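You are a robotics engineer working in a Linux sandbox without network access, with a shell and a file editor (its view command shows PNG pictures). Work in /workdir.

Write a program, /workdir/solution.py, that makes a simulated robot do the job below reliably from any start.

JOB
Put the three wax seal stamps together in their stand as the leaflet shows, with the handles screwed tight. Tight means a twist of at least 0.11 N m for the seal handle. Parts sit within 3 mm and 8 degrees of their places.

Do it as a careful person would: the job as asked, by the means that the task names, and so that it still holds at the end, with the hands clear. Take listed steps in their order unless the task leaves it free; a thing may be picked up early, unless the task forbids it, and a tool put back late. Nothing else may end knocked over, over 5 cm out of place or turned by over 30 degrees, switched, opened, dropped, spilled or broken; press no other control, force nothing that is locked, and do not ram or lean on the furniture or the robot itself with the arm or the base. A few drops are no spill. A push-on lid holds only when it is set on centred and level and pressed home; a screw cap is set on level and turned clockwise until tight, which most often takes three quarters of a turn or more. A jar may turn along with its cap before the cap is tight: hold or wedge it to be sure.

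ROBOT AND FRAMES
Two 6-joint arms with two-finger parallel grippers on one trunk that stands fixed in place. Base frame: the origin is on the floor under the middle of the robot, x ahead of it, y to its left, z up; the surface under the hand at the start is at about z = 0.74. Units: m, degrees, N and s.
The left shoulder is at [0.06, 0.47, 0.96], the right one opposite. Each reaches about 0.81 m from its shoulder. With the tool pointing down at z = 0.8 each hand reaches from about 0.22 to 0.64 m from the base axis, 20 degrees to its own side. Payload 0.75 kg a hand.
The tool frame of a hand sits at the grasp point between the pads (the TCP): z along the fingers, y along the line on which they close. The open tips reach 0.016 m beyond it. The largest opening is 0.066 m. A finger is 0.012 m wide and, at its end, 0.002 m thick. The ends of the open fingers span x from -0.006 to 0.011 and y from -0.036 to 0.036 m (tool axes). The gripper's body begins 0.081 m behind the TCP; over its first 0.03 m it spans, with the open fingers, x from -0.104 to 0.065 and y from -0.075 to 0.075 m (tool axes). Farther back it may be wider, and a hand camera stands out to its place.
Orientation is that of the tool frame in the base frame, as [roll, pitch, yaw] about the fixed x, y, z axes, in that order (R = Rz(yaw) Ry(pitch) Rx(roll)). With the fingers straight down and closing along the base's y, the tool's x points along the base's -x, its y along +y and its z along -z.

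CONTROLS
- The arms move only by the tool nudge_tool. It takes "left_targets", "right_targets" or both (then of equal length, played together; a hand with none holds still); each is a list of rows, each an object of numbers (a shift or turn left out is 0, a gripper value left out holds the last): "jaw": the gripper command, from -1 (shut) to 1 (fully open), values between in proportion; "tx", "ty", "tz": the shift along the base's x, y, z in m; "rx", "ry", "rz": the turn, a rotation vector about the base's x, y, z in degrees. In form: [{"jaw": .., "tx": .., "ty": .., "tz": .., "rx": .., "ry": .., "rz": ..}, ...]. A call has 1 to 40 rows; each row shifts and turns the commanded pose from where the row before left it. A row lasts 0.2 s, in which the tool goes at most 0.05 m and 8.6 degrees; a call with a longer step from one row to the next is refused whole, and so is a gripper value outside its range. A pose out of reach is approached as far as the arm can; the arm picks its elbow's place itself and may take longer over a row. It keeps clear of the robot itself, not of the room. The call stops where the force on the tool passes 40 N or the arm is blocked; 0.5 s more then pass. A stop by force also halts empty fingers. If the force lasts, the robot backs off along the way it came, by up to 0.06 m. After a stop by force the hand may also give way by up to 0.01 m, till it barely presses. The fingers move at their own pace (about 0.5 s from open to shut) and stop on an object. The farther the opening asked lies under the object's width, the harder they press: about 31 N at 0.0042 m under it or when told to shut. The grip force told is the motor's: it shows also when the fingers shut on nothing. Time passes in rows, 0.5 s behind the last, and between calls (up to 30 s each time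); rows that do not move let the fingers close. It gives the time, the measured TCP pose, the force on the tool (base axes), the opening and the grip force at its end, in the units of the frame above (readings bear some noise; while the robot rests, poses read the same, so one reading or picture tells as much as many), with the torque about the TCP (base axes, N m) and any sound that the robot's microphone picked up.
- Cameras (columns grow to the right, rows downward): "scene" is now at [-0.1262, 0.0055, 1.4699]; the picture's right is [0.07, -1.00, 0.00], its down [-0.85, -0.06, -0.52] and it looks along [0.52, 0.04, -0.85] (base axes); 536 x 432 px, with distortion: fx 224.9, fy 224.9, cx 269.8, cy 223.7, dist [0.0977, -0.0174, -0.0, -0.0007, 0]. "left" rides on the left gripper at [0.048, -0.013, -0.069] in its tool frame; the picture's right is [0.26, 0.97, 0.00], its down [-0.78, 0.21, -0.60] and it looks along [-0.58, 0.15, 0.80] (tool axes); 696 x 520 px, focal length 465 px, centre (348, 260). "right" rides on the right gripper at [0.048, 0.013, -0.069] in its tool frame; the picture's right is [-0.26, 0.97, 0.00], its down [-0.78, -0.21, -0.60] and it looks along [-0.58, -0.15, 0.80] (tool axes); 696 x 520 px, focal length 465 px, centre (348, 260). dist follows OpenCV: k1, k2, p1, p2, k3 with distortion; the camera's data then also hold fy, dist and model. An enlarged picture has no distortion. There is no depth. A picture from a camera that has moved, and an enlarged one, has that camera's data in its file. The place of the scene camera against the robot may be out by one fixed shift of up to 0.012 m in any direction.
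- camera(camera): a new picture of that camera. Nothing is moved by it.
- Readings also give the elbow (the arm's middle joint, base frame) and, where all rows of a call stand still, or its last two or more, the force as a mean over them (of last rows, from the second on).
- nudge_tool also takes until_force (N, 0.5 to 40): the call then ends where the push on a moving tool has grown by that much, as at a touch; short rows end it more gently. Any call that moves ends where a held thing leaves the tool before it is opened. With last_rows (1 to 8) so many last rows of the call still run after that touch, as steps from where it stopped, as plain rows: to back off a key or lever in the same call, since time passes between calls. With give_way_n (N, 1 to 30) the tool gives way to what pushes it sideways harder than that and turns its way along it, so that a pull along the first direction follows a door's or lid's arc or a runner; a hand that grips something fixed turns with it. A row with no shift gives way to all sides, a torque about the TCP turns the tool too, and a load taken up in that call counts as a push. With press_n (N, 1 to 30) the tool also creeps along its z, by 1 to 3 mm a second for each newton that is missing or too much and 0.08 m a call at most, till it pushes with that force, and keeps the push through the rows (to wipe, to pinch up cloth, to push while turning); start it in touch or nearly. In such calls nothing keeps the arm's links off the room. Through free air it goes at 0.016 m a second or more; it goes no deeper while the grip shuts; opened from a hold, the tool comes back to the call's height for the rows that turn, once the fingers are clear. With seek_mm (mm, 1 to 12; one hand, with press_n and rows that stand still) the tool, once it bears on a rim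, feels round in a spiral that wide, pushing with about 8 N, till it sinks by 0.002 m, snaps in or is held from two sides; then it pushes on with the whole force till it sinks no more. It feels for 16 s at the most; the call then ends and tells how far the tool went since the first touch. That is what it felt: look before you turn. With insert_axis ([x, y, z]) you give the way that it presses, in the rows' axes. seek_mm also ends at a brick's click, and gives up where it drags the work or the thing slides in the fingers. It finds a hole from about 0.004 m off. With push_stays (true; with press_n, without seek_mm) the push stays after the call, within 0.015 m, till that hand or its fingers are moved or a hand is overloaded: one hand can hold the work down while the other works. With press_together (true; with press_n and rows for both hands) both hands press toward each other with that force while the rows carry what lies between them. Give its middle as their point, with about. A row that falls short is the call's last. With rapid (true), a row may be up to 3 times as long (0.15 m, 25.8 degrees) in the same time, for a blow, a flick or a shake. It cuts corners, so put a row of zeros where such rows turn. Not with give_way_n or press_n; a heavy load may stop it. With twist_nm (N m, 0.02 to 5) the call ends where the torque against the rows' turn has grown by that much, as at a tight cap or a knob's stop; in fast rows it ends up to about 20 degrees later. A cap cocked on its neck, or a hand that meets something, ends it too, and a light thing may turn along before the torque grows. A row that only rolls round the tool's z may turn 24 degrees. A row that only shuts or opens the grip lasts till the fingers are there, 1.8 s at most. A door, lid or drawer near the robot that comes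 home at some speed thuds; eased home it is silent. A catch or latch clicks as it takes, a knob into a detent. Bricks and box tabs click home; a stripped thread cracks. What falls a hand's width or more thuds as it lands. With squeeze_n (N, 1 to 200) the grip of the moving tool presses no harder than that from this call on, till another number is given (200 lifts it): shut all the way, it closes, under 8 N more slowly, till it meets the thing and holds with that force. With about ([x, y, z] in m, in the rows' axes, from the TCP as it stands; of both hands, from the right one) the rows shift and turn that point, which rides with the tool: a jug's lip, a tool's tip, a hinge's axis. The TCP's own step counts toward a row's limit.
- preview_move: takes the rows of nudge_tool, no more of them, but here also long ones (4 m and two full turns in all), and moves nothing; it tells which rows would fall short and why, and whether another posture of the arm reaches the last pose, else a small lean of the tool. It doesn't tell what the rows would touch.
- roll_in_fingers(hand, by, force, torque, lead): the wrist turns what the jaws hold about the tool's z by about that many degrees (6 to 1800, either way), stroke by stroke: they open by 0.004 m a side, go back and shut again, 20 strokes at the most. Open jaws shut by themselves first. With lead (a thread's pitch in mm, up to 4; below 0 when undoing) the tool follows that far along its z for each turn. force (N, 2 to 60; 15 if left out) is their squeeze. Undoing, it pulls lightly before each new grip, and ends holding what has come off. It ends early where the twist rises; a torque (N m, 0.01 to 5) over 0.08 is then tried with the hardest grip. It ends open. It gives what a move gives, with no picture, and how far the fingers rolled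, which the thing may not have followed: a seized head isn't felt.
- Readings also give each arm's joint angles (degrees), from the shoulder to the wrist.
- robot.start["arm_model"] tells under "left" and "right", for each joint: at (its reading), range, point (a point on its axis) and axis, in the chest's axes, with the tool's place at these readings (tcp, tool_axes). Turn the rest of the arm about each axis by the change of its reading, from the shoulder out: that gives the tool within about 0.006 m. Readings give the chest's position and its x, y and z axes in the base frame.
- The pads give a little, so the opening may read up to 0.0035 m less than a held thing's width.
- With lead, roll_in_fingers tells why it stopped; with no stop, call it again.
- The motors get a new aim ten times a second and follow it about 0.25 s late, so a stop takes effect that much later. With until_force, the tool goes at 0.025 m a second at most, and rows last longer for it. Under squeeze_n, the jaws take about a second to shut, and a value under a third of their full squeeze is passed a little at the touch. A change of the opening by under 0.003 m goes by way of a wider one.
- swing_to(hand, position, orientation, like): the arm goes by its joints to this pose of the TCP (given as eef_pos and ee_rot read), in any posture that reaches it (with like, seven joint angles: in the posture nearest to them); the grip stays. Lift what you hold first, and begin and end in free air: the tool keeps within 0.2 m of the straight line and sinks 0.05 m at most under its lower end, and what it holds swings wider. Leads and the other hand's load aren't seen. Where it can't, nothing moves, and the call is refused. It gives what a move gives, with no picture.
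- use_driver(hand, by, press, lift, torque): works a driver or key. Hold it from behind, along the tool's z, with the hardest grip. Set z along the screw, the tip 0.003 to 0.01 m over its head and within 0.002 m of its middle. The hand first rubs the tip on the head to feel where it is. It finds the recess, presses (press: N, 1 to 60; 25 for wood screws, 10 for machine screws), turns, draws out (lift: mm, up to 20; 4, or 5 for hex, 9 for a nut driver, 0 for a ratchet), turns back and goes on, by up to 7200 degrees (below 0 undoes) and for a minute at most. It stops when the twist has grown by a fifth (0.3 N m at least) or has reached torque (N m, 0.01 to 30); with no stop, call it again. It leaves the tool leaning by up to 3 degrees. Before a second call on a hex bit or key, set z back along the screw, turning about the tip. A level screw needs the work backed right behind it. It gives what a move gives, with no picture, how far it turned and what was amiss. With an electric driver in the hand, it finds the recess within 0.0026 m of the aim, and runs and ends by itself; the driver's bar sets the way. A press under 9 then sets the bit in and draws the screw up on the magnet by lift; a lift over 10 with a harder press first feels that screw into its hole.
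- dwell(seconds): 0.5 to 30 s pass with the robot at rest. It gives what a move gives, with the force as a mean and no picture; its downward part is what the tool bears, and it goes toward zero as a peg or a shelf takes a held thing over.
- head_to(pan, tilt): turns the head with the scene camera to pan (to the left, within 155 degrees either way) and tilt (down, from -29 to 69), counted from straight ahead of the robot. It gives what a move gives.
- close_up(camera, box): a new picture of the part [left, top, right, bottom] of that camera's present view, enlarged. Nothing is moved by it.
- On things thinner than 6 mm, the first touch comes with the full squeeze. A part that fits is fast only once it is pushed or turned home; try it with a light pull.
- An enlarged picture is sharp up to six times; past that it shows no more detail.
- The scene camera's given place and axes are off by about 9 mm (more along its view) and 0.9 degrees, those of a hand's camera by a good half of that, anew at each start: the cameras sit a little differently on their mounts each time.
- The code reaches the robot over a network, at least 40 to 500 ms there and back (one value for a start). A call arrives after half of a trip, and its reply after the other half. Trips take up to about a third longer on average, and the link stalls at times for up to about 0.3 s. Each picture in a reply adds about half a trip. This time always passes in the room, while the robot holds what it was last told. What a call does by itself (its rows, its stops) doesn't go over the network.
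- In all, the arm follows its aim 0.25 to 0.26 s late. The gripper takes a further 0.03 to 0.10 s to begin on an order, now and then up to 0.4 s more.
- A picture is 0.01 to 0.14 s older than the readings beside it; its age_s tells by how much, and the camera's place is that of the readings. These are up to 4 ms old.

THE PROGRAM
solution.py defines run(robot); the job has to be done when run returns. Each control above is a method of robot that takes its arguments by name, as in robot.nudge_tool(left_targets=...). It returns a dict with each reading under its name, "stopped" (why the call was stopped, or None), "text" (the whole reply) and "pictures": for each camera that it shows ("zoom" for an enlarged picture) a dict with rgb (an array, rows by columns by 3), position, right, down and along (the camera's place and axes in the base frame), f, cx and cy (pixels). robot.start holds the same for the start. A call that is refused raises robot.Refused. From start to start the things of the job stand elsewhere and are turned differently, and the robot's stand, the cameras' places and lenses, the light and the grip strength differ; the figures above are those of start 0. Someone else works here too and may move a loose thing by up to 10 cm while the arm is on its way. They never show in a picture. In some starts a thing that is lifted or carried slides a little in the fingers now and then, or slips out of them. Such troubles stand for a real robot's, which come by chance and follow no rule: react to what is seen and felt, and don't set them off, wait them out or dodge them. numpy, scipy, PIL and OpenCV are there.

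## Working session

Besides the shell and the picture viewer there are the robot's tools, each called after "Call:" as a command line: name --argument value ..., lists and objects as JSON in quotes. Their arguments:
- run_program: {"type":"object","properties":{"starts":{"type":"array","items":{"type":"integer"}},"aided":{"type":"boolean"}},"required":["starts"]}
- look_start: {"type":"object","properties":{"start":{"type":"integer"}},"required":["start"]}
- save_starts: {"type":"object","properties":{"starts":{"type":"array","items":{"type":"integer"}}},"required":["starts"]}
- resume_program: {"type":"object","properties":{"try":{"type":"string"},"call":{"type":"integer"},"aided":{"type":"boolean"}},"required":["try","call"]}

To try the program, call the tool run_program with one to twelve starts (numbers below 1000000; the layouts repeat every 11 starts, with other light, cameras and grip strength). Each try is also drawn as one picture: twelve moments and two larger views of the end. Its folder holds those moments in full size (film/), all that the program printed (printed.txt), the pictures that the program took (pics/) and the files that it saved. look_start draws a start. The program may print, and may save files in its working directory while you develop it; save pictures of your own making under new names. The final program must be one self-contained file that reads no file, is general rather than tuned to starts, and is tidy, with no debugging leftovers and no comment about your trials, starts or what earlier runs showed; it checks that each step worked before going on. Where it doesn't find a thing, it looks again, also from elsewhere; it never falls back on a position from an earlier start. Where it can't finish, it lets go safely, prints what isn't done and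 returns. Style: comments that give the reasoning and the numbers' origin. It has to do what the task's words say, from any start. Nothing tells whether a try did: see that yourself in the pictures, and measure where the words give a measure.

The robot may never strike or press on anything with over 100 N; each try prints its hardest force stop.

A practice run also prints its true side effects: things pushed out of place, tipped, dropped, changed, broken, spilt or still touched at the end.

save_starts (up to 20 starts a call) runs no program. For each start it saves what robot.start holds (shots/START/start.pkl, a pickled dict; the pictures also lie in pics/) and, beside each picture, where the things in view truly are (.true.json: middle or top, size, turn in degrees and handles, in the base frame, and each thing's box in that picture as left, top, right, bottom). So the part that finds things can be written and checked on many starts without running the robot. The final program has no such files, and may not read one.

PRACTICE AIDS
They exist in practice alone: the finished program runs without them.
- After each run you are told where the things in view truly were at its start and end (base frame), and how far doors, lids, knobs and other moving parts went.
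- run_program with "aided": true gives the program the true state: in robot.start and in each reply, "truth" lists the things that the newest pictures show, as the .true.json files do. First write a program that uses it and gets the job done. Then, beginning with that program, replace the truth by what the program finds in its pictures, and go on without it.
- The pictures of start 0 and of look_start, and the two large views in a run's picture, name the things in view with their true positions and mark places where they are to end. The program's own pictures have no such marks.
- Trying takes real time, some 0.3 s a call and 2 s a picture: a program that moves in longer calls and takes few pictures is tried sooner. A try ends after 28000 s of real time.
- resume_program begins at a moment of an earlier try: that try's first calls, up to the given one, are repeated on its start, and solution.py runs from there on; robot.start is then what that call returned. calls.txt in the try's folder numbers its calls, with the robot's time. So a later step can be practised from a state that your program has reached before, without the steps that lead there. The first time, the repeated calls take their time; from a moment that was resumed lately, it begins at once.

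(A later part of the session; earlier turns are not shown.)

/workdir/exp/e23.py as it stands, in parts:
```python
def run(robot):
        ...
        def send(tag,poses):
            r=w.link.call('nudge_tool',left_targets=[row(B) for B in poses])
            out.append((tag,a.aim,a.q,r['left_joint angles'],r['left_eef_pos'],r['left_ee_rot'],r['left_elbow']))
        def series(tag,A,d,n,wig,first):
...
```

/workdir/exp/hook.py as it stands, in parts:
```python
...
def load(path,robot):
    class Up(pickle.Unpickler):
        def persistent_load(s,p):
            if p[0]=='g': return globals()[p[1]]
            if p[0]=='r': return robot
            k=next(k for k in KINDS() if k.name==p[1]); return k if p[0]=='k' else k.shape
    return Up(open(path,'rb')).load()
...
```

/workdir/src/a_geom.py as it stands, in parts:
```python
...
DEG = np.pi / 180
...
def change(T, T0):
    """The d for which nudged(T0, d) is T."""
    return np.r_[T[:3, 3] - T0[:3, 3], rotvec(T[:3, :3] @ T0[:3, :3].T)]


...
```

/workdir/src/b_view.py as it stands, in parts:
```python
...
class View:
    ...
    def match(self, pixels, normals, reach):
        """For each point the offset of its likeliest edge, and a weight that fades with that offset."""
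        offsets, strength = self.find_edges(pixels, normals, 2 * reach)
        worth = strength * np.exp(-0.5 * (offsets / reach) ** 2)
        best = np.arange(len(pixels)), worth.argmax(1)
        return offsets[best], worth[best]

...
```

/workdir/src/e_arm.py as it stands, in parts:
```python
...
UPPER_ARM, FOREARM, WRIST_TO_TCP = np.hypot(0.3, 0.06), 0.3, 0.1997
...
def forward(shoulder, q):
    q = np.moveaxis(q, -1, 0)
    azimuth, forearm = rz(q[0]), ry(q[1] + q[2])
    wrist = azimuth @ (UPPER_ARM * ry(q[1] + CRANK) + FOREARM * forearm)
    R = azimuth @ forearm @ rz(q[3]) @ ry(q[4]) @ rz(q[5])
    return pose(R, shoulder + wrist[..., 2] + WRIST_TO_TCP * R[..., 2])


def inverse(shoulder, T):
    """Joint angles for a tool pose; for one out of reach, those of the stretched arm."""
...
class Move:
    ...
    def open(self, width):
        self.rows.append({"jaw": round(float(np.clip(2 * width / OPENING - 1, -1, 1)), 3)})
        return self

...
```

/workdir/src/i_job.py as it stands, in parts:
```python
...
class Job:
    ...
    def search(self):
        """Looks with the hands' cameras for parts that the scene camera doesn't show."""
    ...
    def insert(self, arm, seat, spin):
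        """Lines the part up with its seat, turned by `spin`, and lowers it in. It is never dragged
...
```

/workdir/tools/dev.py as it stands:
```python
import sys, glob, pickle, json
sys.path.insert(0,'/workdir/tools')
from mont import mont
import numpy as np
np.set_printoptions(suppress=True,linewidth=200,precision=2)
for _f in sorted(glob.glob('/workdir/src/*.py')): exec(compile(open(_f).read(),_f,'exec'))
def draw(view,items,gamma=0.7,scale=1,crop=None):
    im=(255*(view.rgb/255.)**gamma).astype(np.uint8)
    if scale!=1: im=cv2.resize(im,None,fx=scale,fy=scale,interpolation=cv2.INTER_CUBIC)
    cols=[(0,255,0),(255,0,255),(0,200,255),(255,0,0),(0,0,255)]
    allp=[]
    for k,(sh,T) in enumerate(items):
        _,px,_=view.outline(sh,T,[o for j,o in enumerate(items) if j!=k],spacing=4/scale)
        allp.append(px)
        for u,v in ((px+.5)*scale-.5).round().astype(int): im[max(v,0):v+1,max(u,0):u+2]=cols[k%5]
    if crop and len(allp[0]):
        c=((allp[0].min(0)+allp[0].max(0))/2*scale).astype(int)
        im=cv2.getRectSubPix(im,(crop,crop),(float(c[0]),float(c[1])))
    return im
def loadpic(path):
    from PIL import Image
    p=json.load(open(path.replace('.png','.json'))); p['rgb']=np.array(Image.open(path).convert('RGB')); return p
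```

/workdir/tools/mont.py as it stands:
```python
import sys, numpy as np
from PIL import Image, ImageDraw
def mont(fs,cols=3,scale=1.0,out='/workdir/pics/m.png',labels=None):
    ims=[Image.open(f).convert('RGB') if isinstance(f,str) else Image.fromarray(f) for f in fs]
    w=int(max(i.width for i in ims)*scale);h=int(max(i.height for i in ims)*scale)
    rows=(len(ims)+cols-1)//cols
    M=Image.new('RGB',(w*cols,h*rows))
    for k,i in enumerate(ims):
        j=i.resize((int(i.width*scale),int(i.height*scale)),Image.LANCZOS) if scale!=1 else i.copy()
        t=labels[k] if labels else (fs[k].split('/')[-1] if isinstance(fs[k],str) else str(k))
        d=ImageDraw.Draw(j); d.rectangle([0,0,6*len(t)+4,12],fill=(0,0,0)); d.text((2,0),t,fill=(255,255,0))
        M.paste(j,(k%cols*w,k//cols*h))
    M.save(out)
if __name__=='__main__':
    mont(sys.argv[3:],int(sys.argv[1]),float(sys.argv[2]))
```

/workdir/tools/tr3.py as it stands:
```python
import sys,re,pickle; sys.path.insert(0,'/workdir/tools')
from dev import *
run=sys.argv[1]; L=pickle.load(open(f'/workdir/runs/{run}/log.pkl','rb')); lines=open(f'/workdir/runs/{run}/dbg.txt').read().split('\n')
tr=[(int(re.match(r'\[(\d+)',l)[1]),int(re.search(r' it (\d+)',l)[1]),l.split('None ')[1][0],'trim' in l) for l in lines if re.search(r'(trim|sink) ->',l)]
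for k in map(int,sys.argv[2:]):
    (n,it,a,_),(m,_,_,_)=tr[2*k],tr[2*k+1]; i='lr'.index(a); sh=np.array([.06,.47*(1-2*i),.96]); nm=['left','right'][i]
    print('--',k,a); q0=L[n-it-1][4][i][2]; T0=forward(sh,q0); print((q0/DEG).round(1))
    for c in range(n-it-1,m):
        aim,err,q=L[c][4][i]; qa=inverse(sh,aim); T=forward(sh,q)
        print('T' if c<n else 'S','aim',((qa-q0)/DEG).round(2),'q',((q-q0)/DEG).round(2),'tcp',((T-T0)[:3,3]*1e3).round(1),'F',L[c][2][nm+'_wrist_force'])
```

```bash
cd /workdir && sed -i "s/L\[c\]\[2\]\[nm+'_wrist_force'\]/L[c][2].get(nm+'_wrist_force')/" tools/tr3.py && python3 tools/tr3.py 024_start2 0 3 9 | cut -c1-170
```

```text
-- 0 r
[ 51.2  62.6  46.4 -22.5  24.3  33.3]
T aim [-0.18 -0.65 -0.76  0.29 -0.23 -0.54] q [0. 0. 0. 0. 0. 0.] tcp [0. 0. 0.] F None
T aim [-0.16 -1.8  -0.43  0.09 -0.84 -0.06] q [-0.06 -0.05  0.2  -0.65 -0.75  0.85] tcp [1.2 0.5 1.2] F [8.2, 12.6, -1.6]
T aim [-0.22 -1.82 -0.39  0.07 -1.04 -0.04] q [-0.2  -0.04  0.02  0.85 -0.65 -0.95] tcp [1.3 0.6 1.5] F [-9.0, -11.8, -0.1]
T aim [-0.27 -1.82 -0.39  0.08 -1.23 -0.04] q [-0.27 -0.04 -0.61  1.24 -0.76 -1.31] tcp [3.1 2.5 6.3] F [-11.2, -14.6, 1.3]
T aim [-0.23 -1.81 -0.41  0.07 -0.54 -0.03] q [-0.32 -0.01 -0.88  1.17  0.11 -1.19] tcp [3.8 0.6 5.9] F [-3.2, -5.4, 0.5]
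T aim [-0.11 -1.84 -0.37  0.06 -0.25 -0.03] q [-0.3  -0.05 -0.78  0.64  0.05 -0.57] tcp [4.1 0.3 6.1] F [-5.4, -7.7, 0.2]
T aim [ 0.04 -1.83 -0.38  0.06  0.08 -0.02] q [-0.2  -0.1  -0.42  0.55  0.23 -0.67] tcp [ 2.4 -0.4  3.7] F [-0.8, -1.5, -0.7]
T aim [ 0.09 -1.81 -0.42  0.09 -0.13 -0.05] q [-0.12 -0.08 -0.24  0.15 -0.03 -0.16] tcp [1.7 0.1 2.8] F [5.7, 5.7, -1.2]
S aim [ 0.09 -0.21 -0.42  0.09 -0.13 -0.05] q [ 0.07  0.21  0.37 -0.72 -0.35  0.73] tcp [-0.9 -0.6 -4.2] F [2.6, 1.0, 3.9]
S aim [ 0.09  0.1  -0.41  0.09 -0.13 -0.05] q [-0.    0.27  0.15  0.16 -0.16 -0.19] tcp [-0.9 -0.5 -4.3] F [-11.4, -17.8, 6.1]
S aim [ 0.09  0.42 -0.41  0.1  -0.13 -0.05] q [ 0.01  0.31  0.32 -0.64 -0.44  0.7 ] tcp [-0.5 -0.8 -5. ] F [4.9, 5.0, 5.6]
-- 3 r
[ 37.7  55.4  49.9  16.4  54.6 -33.8]
T aim [-0.01 -3.13 -0.11  0.26 -0.1   0.16] q [0. 0. 0. 0. 0. 0.] tcp [0. 0. 0.] F None
T aim [ 0.13 -1.77 -0.5   0.13 -0.66 -0.05] q [ 0.01 -0.24  0.69  0.03 -1.19 -0.23] tcp [ 1.3  0.4 -0.3] F [7.4, 5.5, -1.2]
T aim [ 0.25 -1.78 -0.46  0.12 -0.87 -0.05] q [ 0.05 -0.13  0.42  0.18 -0.93 -0.25] tcp [0.8 1.3 0. ] F [0.2, -0.1, -1.6]
T aim [ 0.3  -1.78 -0.48  0.12 -1.   -0.04] q [ 0.21 -0.12  0.19 -0.02 -0.93 -0.02] tcp [0.7 2.8 1.2] F [-11.7, -9.0, -2.8]
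T aim [ 0.23 -1.76 -0.51  0.12 -0.91 -0.04] q [ 0.24 -0.15 -0.3   0.04 -0.58 -0.02] tcp [1.2 4.  4.2] F [-12.0, -8.4, -2.4]
T aim [ 0.11 -1.77 -0.5   0.12 -0.56 -0.04] q [ 0.13 -0.08 -0.33  0.31 -0.33 -0.46] tcp [0.9 3.3 3.6] F [8.5, 6.3, -0.9]
T aim [ 0.01 -1.77 -0.5   0.12 -0.38 -0.04] q [ 0.12 -0.14 -0.33 -0.14 -0.05  0.19] tcp [0.9 1.9 3.6] F [-12.8, -9.7, -1.3]
S aim [ 0.01 -0.17 -0.51  0.11 -0.38 -0.04] q [ 0.1   0.24  0.   -0.01 -0.37 -0.24] tcp [-0.1  1.  -2.3] F [4.1, 3.0, 3.8]
S aim [ 0.01  0.19 -0.52  0.11 -0.37 -0.03] q [ 0.11  0.41  0.31 -0.07 -0.69 -0.02] tcp [-0.6  0.3 -5.8] F [-1.6, -1.1, 3.2]
S aim [ 0.01  0.53 -0.49  0.11 -0.38 -0.04] q [-0.01  0.43  0.37  0.34 -0.79 -0.4 ] tcp [-0.3  0.2 -6. ] F [-12.4, -7.7, 4.5]
S aim [ 0.01  0.89 -0.5   0.12 -0.38 -0.04] q [-0.04  0.48  0.28  0.4  -0.72 -0.36] tcp [-0.2  0.2 -6. ] F [-13.1, -10.1, 8.0]
-- 9 l
[-45.7  53.3  57.    7.7  39.2  -7. ]
T aim [ 0.14 -0.4  -1.14 -0.19  0.39  0.13] q [0. 0. 0. 0. 0. 0.] tcp [0. 0. 0.] F None
T aim [-0.02 -1.78 -0.43 -0.02 -0.51 -0.05] q [ 0.06  0.12 -0.4   0.   -0.23  0.03] tcp [ 2.  -1.2  1.7] F [11.7, -11.8, -1.6]
T aim [-0.11 -1.77 -0.42 -0.01 -0.41 -0.06] q [-0.02  0.12 -0.35  0.1  -0.37 -0.12] tcp [ 1.6 -1.9  1.6] F [12.6, -11.7, 0.1]
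T aim [-0.15 -1.78 -0.41 -0.02 -0.21 -0.05] q [-0.05  0.06 -0.04  0.28 -0.39 -0.29] tcp [ 0.8 -1.   0.4] F [7.5, -6.7, -2.5]
T aim [-0.19 -1.77 -0.43 -0.03 -0.31 -0.03] q [-0.04  0.04 -0.03 -0.11 -0.13  0.22] tcp [-0.2 -0.8 -0.1] F [9.9, -9.6, -1.6]
T aim [-0.18 -1.76 -0.45 -0.02 -0.63 -0.05] q [-0.04  0.03  0.04 -0.02 -0.58  0.1 ] tcp [ 0.5 -1.6  0.4] F [6.6, -7.2, -1.7]
S aim [-0.18 -0.04 -0.44 -0.01 -0.62 -0.05] q [-0.06  0.59 -0.12  0.11 -0.37  0.  ] tcp [-0.3 -0.6 -5.3] F [-11.5, 13.1, 3.2]
S aim [-0.19  0.29 -0.45 -0.01 -0.62 -0.06] q [-0.07  0.62 -0.09  0.   -0.64  0.05] tcp [-0.2 -1.3 -5.4] F [-4.3, 5.1, 5.2]
S aim [-0.18  0.62 -0.47 -0.02 -0.62 -0.05] q [-0.06  0.7  -0.16  0.16 -0.64 -0.06] tcp [ 0.2 -1.1 -5.8] F [-11.1, 12.3, 4.8]
```

```bash
cd /workdir && cat > tools/tr4.py <<'EOF'
import sys,re,pickle; sys.path.insert(0,'/workdir/tools')
from dev import *
run=sys.argv[1]; L=pickle.load(open(f'/workdir/runs/{run}/log.pkl','rb')); lines=open(f'/workdir/runs/{run}/dbg.txt').read().split('\n')
tr=[(int(re.match(r'\[(\d+)',l)[1]),int(re.search(r' it (\d+)',l)[1]),l.split('None ')[1][0],'trim' in l) for l in lines if re.search(r'(trim|sink) ->',l)]
def jac(sh,q):
    T=forward(sh,q); return np.array([change(forward(sh,q+d),T) for d in 1e-5*np.eye(6)]).T/1e-5
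for k in map(int,sys.argv[2:]):
    (n,it,a,_),(m,_,_,_)=tr[2*k],tr[2*k+1]; i='lr'.index(a); sh=np.array([.06,.47*(1-2*i),.96]); nm=['left','right'][i]
    print('--',k,a); q0=L[n-it-1][4][i][2]; T0=forward(sh,q0); print((q0/DEG).round(1))
    for c in range(n-it,m):
        aim,err,q=L[c][4][i]; qa=inverse(sh,aim); T=forward(sh,q); r=L[c][2]; F=np.array(r[nm+'_wrist_force']); M=np.array(r[nm+'_torque'])
        J=jac(sh,q); Jw=J.copy(); Jw[:3]+=np.cross(J[3:].T,-WRIST_TO_TCP*T[:3,2]).T
        tau=-(Jw.T@np.r_[F,M]); tau2=-(J.T@np.r_[F,M])
        print('T' if c<n else 'S','lead',((qa-q)/DEG).round(2),'tau',tau.round(2),'ja',r[nm+'_joint angles'],r[nm+'_elbow'],'t',r['time'])
EOF
python3 tools/tr4.py 024_start2 0 3 9 | cut -c1-200
```

```text
-- 0 r
[ 51.2  62.6  46.4 -22.5  24.3  33.3]
T lead [-0.1  -1.76 -0.63  0.74 -0.1  -0.91] tau [-0.73 -1.12  0.62 -0.09 -0.41 -0.07] ja [51.2, 62.6, 0.0, 46.5, -23.3, 23.6, 34.2] [0.244, -0.2409, 1.045] t 99.3
T lead [-0.02 -1.78 -0.41 -0.78 -0.39  0.91] tau [ 0.31 -0.44 -1.67  0.03 -0.21  0.03] ja [51.0, 62.6, 0.0, 46.3, -21.7, 23.7, 32.4] [0.2452, -0.2419, 1.0451] t 100.5
T lead [-0.01 -1.78  0.22 -1.16 -0.47  1.27] tau [ 0.15  0.84 -1.11  0.04  0.29  0.05] ja [50.9, 62.6, 0.0, 45.7, -21.1, 23.6, 31.7] [0.2452, -0.2419, 1.0451] t 101.6
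T lead [ 0.09 -1.8   0.47 -1.1  -0.65  1.16] tau [ 0.52  0.38 -0.3  -0.06  0.14 -0.07] ja [50.9, 62.6, 0.0, 45.5, -21.4, 24.5, 32.2] [0.2452, -0.2419, 1.0451] t 102.9
T lead [ 0.19 -1.78  0.41 -0.57 -0.3   0.54] tau [ 0.23  0.39 -0.47  0.06  0.37  0.05] ja [50.9, 62.6, 0.0, 45.5, -21.8, 24.5, 32.6] [0.2452, -0.2419, 1.0451] t 104.1
T lead [ 0.25 -1.72  0.04 -0.49 -0.15  0.65] tau [ 0.04 -0.05  0.02  0.06  0.4   0.05] ja [51.0, 62.6, 0.0, 45.7, -21.7, 24.7, 32.4] [0.2452, -0.2419, 1.0451] t 105.2
T lead [ 0.21 -1.74 -0.18 -0.06 -0.09  0.11] tau [ 0.54 -0.74  0.3   0.07 -0.15  0.06] ja [51.1, 62.6, 0.0, 45.9, -22.4, 24.5, 33.2] [0.2439, -0.241, 1.045] t 106.3
S lead [ 0.02 -0.42 -0.78  0.8   0.21 -0.78] tau [ 0.93  1.94  1.    0.13 -0.39  0.11] ja [51.3, 62.9, 0.0, 46.7, -23.1, 24.1, 33.9] [0.2439, -0.241, 1.044] t 107.4
S lead [ 0.09 -0.17 -0.56 -0.07  0.03  0.13] tau [1.18 3.57 0.02 0.08 0.4  0.05] ja [51.2, 62.9, 0.0, 46.5, -22.5, 24.2, 33.3] [0.2439, -0.241, 1.044] t 108.3
S lead [ 0.07  0.1  -0.73  0.73  0.3  -0.75] tau [ 0.53  2.97  1.9  -0.02 -0.4  -0.01] ja [51.2, 63.0, 0.0, 46.5, -23.0, 24.0, 33.7] [0.2441, -0.2408, 1.0429] t 109.3
-- 3 r
[ 37.7  55.4  49.9  16.4  54.6 -33.8]
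T lead [ 0.12 -1.53 -1.2   0.1   0.52  0.18] tau [ 0.08 -1.09  0.37  0.09 -0.04  0.04] ja [37.7, 55.4, 0.0, 50.2, 16.4, 53.6, -34.0] [0.2821, -0.298, 1.0809] t 177.1
T lead [ 0.2  -1.66 -0.88 -0.07  0.06  0.2 ] tau [ 0.04 -1.18 -0.72 -0.06 -0.28 -0.03] ja [37.7, 55.4, 0.0, 50.2, 16.5, 53.8, -34.0] [0.2821, -0.298, 1.0809] t 178.4
T lead [ 0.08 -1.66 -0.67  0.14 -0.07 -0.02] tau [ 0.01 -0.86 -1.87 -0.1   0.12 -0.06] ja [37.9, 55.4, 0.0, 49.9, 16.2, 53.7, -33.7] [0.2821, -0.298, 1.0809] t 179.7
T lead [-0.   -1.61 -0.22  0.08 -0.33 -0.01] tau [-0.34 -0.42 -1.53  0.01  0.31  0.01] ja [37.9, 55.4, 0.0, 49.4, 16.3, 54.1, -33.7] [0.2819, -0.297, 1.081] t 180.8
T lead [-0.02 -1.69 -0.17 -0.19 -0.23  0.42] tau [ 0.07 -1.22  0.31  0.07 -0.25  0.02] ja [37.8, 55.4, 0.0, 49.5, 16.6, 54.2, -34.2] [0.2819, -0.298, 1.0811] t 182.0
T lead [-0.11 -1.63 -0.17  0.26 -0.33 -0.23] tau [-0.01  0.26 -1.33 -0.11  0.29 -0.05] ja [37.8, 55.4, 0.0, 49.4, 16.2, 54.7, -33.6] [0.2819, -0.298, 1.0811] t 183.1
S lead [-0.08 -0.42 -0.51  0.12 -0.01  0.2 ] tau [-0.05  1.61  1.14  0.14 -0.38  0.07] ja [37.8, 55.8, 0.0, 49.7, 16.3, 54.3, -34.0] [0.2831, -0.2978, 1.0788] t 184.1
S lead [-0.09 -0.22 -0.83  0.18  0.32 -0.01] tau [-0.11  1.73  0.59 -0.01 -0.18 -0.  ] ja [37.8, 56.0, 0.0, 50.1, 16.3, 53.9, -33.8] [0.2832, -0.297, 1.0792] t 185.1
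S lead [ 0.02  0.1  -0.86 -0.23  0.41  0.36] tau [-0.78  3.42  0.42  0.05  0.35  0.05] ja [37.7, 56.0, 0.0, 50.1, 16.7, 53.8, -34.1] [0.2831, -0.2981, 1.0781] t 186.3
S lead [ 0.05  0.41 -0.78 -0.28  0.33  0.32] tau [0.   5.15 0.93 0.06 0.01 0.02] ja [37.6, 56.0, 0.0, 50.1, 16.7, 53.9, -34.1] [0.2831, -0.2981, 1.0781] t 187.2
-- 9 l
[-45.7  53.3  57.    7.7  39.2  -7. ]
T lead [-0.07 -1.89 -0.03 -0.02 -0.29 -0.09] tau [-0.1  -1.67  0.95  0.05 -0.3   0.03] ja [45.6, 53.4, 0.0, 56.5, -7.6, 39.0, 6.9] [0.2529, 0.2719, 1.0911] t 309.7
T lead [-0.09 -1.9  -0.06 -0.11 -0.04  0.06] tau [-0.51 -0.73  1.49  0.06 -0.3   0.04] ja [45.7, 53.4, 0.0, 56.6, -7.8, 38.9, 7.1] [0.2529, 0.2719, 1.0911] t 310.9
T lead [-0.1  -1.84 -0.37 -0.3   0.18  0.24] tau [-0.37 -1.5   0.51  0.07  0.17  0.05] ja [45.7, 53.4, 0.0, 56.8, -7.9, 38.9, 7.2] [0.2529, 0.2719, 1.0911] t 312.0
T lead [-0.15 -1.82 -0.4   0.08 -0.18 -0.25] tau [-0.23 -1.39  0.86 -0.02 -0.12 -0.01] ja [45.7, 53.4, 0.0, 56.8, -7.5, 39.1, 6.7] [0.2529, 0.2719, 1.0911] t 313.1
T lead [-0.14 -1.79 -0.49 -0.   -0.04 -0.16] tau [ 0.13 -1.52  0.23  0.07 -0.31  0.04] ja [45.7, 53.4, 0.0, 56.8, -7.6, 38.8, 6.8] [0.2529, 0.2719, 1.0911] t 314.2
S lead [-0.12 -0.63 -0.32 -0.12 -0.26 -0.05] tau [-0.52  2.17 -0.95  0.04 -0.01  0.03] ja [45.7, 53.9, 0.0, 56.8, -7.8, 38.8, 7.0] [0.2539, 0.2712, 1.089] t 315.2
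S lead [-0.12 -0.33 -0.36 -0.02  0.02 -0.12] tau [-0.24  2.93  0.63 -0.02 -0.12 -0.04] ja [45.7, 54.0, 0.0, 56.8, -7.7, 38.6, 7.0] [0.2541, 0.271, 1.088] t 316.2
S lead [-0.12 -0.08 -0.31 -0.18  0.02  0.01] tau [-0.3   3.09 -0.36 -0.09  0.06 -0.08] ja [45.7, 54.1, 0.0, 56.7, -7.8, 38.6, 7.0] [0.2541, 0.271, 1.088] t 317.2
```

```bash
cd /workdir && ls && wc -l src/*.py && cat mk.sh && cat src/e_arm.py
```

```text
cases
dbg.txt
exp
mk.sh
pics
runs
shots
solution.py
src
src_020
src_v2
start0
tools
   221 src/a_geom.py
   206 src/b_view.py
   143 src/c_things.py
    77 src/d_belief.py
   263 src/e_arm.py
   198 src/f_world.py
   172 src/g_find.py
   290 src/h_plan.py
   531 src/i_job.py
  2101 total
#!/bin/bash
cat src/*.py exp/hook.py "$@" > solution.py


# ---------------------------------------------------------------- the arms
# Link lengths and joint ranges are those of robot.start["arm_model"]. The joints are counted here as
# azimuth, shoulder, elbow, and the wrist's roll, pitch and roll.

UPPER_ARM, FOREARM, WRIST_TO_TCP = np.hypot(0.3, 0.06), 0.3, 0.1997
CRANK = np.arctan2(0.06, 0.3)
DOWN = np.diag([-1.0, 1.0, -1.0])
OPENING = 66 * MM


def forward(shoulder, q):
    q = np.moveaxis(q, -1, 0)
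    azimuth, forearm = rz(q[0]), ry(q[1] + q[2])
    wrist = azimuth @ (UPPER_ARM * ry(q[1] + CRANK) + FOREARM * forearm)
    R = azimuth @ forearm @ rz(q[3]) @ ry(q[4]) @ rz(q[5])
    return pose(R, shoulder + wrist[..., 2] + WRIST_TO_TCP * R[..., 2])


def inverse(shoulder, T):
    """Joint angles for a tool pose; for one out of reach, those of the stretched arm."""
    x, y, z = np.moveaxis(backed(T, WRIST_TO_TCP)[..., :3, 3] - shoulder, -1, 0)
    d = np.sqrt(x ** 2 + y ** 2 + z ** 2).clip(0.05, UPPER_ARM + FOREARM - 1e-6)
    azimuth, polar = np.arctan2(y, x), np.arctan2(np.hypot(x, y), z)
    upper = polar - np.arccos((UPPER_ARM ** 2 + d ** 2 - FOREARM ** 2) / (2 * UPPER_ARM * d))
    fore = polar + np.arccos((FOREARM ** 2 + d ** 2 - UPPER_ARM ** 2) / (2 * FOREARM * d))
    M = np.moveaxis(ry(-fore) @ rz(-azimuth) @ T[..., :3, :3], (-2, -1), (0, 1))
    return np.stack([azimuth, upper - CRANK, fore - upper + CRANK, np.arctan2(M[1, 2], M[0, 2]),
                     np.arccos(M[2, 2].clip(-1, 1)), np.arctan2(M[2, 1], -M[2, 0])], -1)


def leaning(azimuth, lean):
    """Tool axes with the fingers closing level and pointing down and, by `lean`, towards that azimuth."""
    return rz(azimuth) @ ry(-lean) @ DOWN


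def line(A, B, step, turn):
    """Poses from A (left out) to B, at most `step` and `turn` apart."""
    d = change(B, A)
    n = int(max(norm(d[:3]) / step, norm(d[3:]) / turn)) + 1
    return [nudged(A, d * k / n) for k in range(1, n + 1)]


class Halted(Exception):
    """A move was refused or cut short: by force, by the arm's reach, or as the held thing left the fingers."""


class Link:
    """The robot's controls, and its newest readings."""

    def __init__(self, robot):
        self.robot, self.reading = robot, robot.start

    def call(self, name, **arguments):
        try:
            reply = getattr(self.robot, name)(**arguments)
        except self.robot.Refused as refusal:
            raise Halted(f"{name} was refused: {refusal}") from None
        if "left_eef_pos" in reply:
            self.reading = reply
        return reply


class Arm:
    """Moves the true tool, which lies off the read one, against the joints' friction."""

    # A joint is a spring (N m per radian, from the force readings) with dry friction: it moves only
    # once its aim leads it by the angles of `leads`, and rests wherever the lead lies between them.
    STIFFNESS = np.array([1.6, 2.2, 2.8, 0.7, 0.8, 0.4]) / DEG
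    OFFSET = np.diag(np.array([1.0, 1.5, 1.5, 2.5, 2.5, 3.5]) * DEG) ** 2       # between motor and link
    WANDER = np.diag(np.array([0.04, 0.05, 0.08, 0.15, 0.15, 0.15]) * DEG) ** 2  # its part that goes with posture
    # Within the joints' own ranges, but the elbow stays bent by 23 degrees: straighter than that, its
    # friction reads as the 40 N that stop a move. The wrist stays bent too, or its rolls would race,
    # and the upper arm doesn't lean far back, where it would meet the wall.
    RANGE = np.array([[-170, -24, CRANK / DEG + 23, -150, 12, -165], [170, 69.5, 165, 150, 120, 165]]) * DEG

    def __init__(self, link, belief, name):
        self.link, self.belief, self.name = link, belief, name
        self.sign = 1 if name == "left" else -1
        self.shoulder = (np.round(link.reading["chest position"], 3)
                         + link.robot.start["arm_model"][name]["point"][1])
        self.aim, self.synced, self.parked, self.load = None, False, False, None
        self.extra_lead = np.zeros((2, 6))
        self.last_seen = self.q
        belief.put((name, "offset"), np.zeros(6), self.OFFSET)
        belief.put((name, "wander"), np.zeros(6), self.WANDER)

    def reading(self, what):
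        return self.link.reading[f"{self.name}_{what}"]

    @property
    def q(self):
        R = Rotation.from_euler("xyz", self.reading("ee_rot"), degrees=True).as_matrix()
        return inverse(self.shoulder, pose(R, self.reading("eef_pos")))

    @property
    def width(self):
        return self.reading("gripper_width")

    def error(self, values=None):
        values = values or self.belief.value
        return values[self.name, "offset"] + values[self.name, "wander"]

    def pose(self, values=None):
        """Where the tool truly is, as far as is known."""
        return forward(self.shoulder, self.q + self.error(values))

    def jacobian(self, q):
        T = forward(self.shoulder, q)
        return np.array([change(forward(self.shoulder, q + d), T) for d in 1e-5 * np.eye(6)]).T / 1e-5

    def leads(self, q):
        """How far the aim has to lead each joint that is to move backwards, and forwards."""
        out = UPPER_ARM * np.sin(q[1] + CRANK) + FOREARM * np.sin(q[1] + q[2]) - 0.5   # loads the shoulder
        return self.extra_lead + DEG * np.array([[-0.18, -2.8 - 5.4 * out, -0.87, -0.2, -0.3, -0.22],
                                                 [0.18, -0.33 - 1.5 * out, 0.08, 0.2, 0.18, 0.22]])

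    def swing(self, T):
        """Goes to a read pose through free air. Rows are steps from the aim, and only this sets it outright."""
        angles = Rotation.from_matrix(T[:3, :3]).as_euler("xyz", degrees=True).round(1)
        place = T[:3, 3].round(4)
        self.check(self.link.call("swing_to", hand=self.name, position=place.tolist(), orientation=angles.tolist()))
        self.aim = pose(Rotation.from_euler("xyz", angles, degrees=True).as_matrix(), place)
        self.synced = True

    def check(self, reply):
        """A move that falls short leaves the aim about where the tool is, so that it has to be set anew."""
        fault = reply["stopped"] or next((key for key in reply if "out of reach" in key), None)
        if fault:
            self.aim, self.synced = forward(self.shoulder, self.q), False
            raise Halted(fault)

    def go(self, *legs):
        """Follows true joint angles through free air, and learns from how far the joints fell short."""
        move = Move(self)
        for leg in legs:
            move.through(leg).wait(1)
        move.wait(1).run()
        short = move.q - self.q
        for joint in np.flatnonzero((np.abs(move.last_run) > 1 * DEG) & (np.abs(short) < 0.8 * DEG)):
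            self.extra_lead[int(move.last_run[joint] > 0), joint] += 0.15 * short[joint]

    def straight(self, A, B, step):
        return inverse(self.shoulder, np.array(line(A, B, step, 6 * DEG)))

    def between(self, a, b):
        """A way by the joints, which keeps the wrist bent if it is bent at both ends."""
        d = change(forward(self.shoulder, b), forward(self.shoulder, a))
        n = int(max(norm(d[:3]) / 0.035, norm(d[3:]) / (7 * DEG), np.abs(b - a).max() / (9 * DEG))) + 1
        return np.linspace(a, b, n + 1)[1:]

    def raised(self, T, by):
        """T lifted, and drawn in where that would stretch an arm that is nearly straight."""
        wrist = backed(T, WRIST_TO_TCP)[..., :3, 3] - self.shoulder
        before, after = (np.linalg.norm(v, axis=-1, keepdims=True) for v in (wrist, wrist + UP * by))
        return shifted(T, (wrist + UP * by) * np.minimum(1, before.clip(0.56) / after) - wrist)

    def strain(self, tools):
        """A cost that grows from 0 as a tool pose brings a joint near the end of its range; infinite beyond."""
        q = inverse(self.shoulder, tools) - self.error()
        left = np.minimum(q - self.RANGE[0], self.RANGE[1] - q)
        nearness = (1 - left / (np.array([10, 4, 17, 130, 18, 145]) * DEG)).clip(0)
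        return np.where(left > 0, [1, 1, 4, 1, 1.5, 1.2] * nearness ** 2, np.inf).sum(-1)

    def trim(self, point, goal):
        """Brings a point of the tool over a goal. The azimuth and the wrist's pitch do it, since they
        have the least friction; the tool tilts by a third of a degree for each millimetre."""
        aim = self.q + self.leads(self.q).mean(0)   # no joint is about to move
        step = np.zeros(6)
        for turn in range(7):
            tool = self.pose()
            miss = (goal - apply(tool, point))[:2]
            if turn and norm(miss) < (0.25 + 0.05 * turn) * MM:
                break
            J = self.jacobian(self.q)
            J = (J[:3] + np.cross(J[3:].T, tool[:3, :3] @ point).T)[:2]
            step[[0, 4]] = np.linalg.solve(J[:, [0, 4]], miss).clip(-2 * DEG, 2 * DEG)
            aim += 0.8 * step if turn else step
            # The arm follows small changes of its aim in steps of over a millimetre. A jog of the
            # shoulder's aim, too small to move that joint, makes it take up the rest.
            Move(self).aim_at(aim - [0, 0.7 * DEG, 0, 0, 0, 0]).aim_at(aim).run()

    def sinking(self):
        """How the tool moves for each radian of the shoulder: mostly down, and a little inward."""
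        return self.jacobian(self.q)[:3, 1]

    def sink(self, depth):
        """Lowers the tool by the shoulder alone, so that friction keeps the other joints as they are trimmed.
        It ends that far down, or bearing on something with the 3 N that two idle steps build up."""
        aim, goal, idle = inverse(self.shoulder, self.aim), self.pose()[2, 3] - depth, 0
        aim[1] = self.q[1] + self.leads(self.q)[1, 1]
        while idle < 2 and self.pose()[2, 3] > goal:
            height = self.pose()[2, 3]
            step = np.clip(height - goal + MM, 2.5 * MM, 4 * MM)
            aim[1] -= step / self.sinking()[2]
            Move(self).aim_at(aim).run()
            idle = idle + 1 if height - self.pose()[2, 3] < step / 3 else 0


class Move:
    """Collects one arm's rows, with the aim leading each joint by what its friction takes."""

    def __init__(self, arm):
        self.arm, self.rows = arm, []
        self.q, self.push, self.last_run = arm.q, np.zeros(6), np.zeros(6)
        back, ahead = arm.leads(self.q)
        # 0 where the joint is about to move backwards, 1 where forwards.
        self.taut = np.clip((inverse(arm.shoulder, arm.aim) - self.q - back) / (ahead - back), 0, 1)

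    def aim_at(self, q):
        arm = self.arm
        for T in line(arm.aim, forward(arm.shoulder, q), 0.049, 8.55 * DEG):
            d = change(T, arm.aim)
            d = np.r_[d[:3].round(4), (d[3:] / DEG).round(2)]   # as the robot rounds them
            arm.aim = nudged(arm.aim, np.r_[d[:3], d[3:] * DEG])
            self.rows.append(dict(zip(("tx", "ty", "tz", "rx", "ry", "rz"), d.tolist())))
        return self

    def _aim(self, taut):
        back, ahead = self.arm.leads(self.q)
        self.aim_at(self.q + back + taut * (ahead - back) + self.push)

    def _push(self, down):
        return -down * self.arm.jacobian(self.q)[2] / Arm.STIFFNESS if down else np.zeros(6)

    def through(self, route, down=0.0):
        """Goes through true joint angles, a row for each, pressing down with `down` newtons meanwhile."""
        for k, goal in enumerate(route):
            step = goal - self.arm.error() - self.q
            self.last_run = np.where(step * self.last_run < 0, step, self.last_run + step)
            taut = np.clip(self.taut + step / (0.1 * DEG), 0, 1)
            if k == 0 and abs(taut - self.taut)[1:3].max() > 0.3:
                # Shoulder and elbow first take up their slack, or the other joints would run ahead.
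                self._aim(0.15 * self.taut + 0.85 * taut)
            self.q, self.taut = self.q + step, taut
            self.push = self._push(down)
            self._aim(taut)
        return self

    def press(self, down, rows=1):
        """Changes the downward push where the tool stands."""
        first, last = self.push, self._push(down)
        for k in range(1, rows + 1):
            self.push = first + (last - first) * k / rows
            self._aim(self.taut)
        return self

    def open(self, width):
        self.rows.append({"jaw": round(float(np.clip(2 * width / OPENING - 1, -1, 1)), 3)})
        return self

    def shut(self):
        return self.open(0)

    def wait(self, rows):
        self.rows += [{}] * rows
        return self

    def run(self, **options):
        arm = self.arm
        for first in range(0, len(self.rows), 40):
            arm.check(arm.link.call("nudge_tool", **{f"{arm.name}_targets": self.rows[first:first + 40]}, **options))
```

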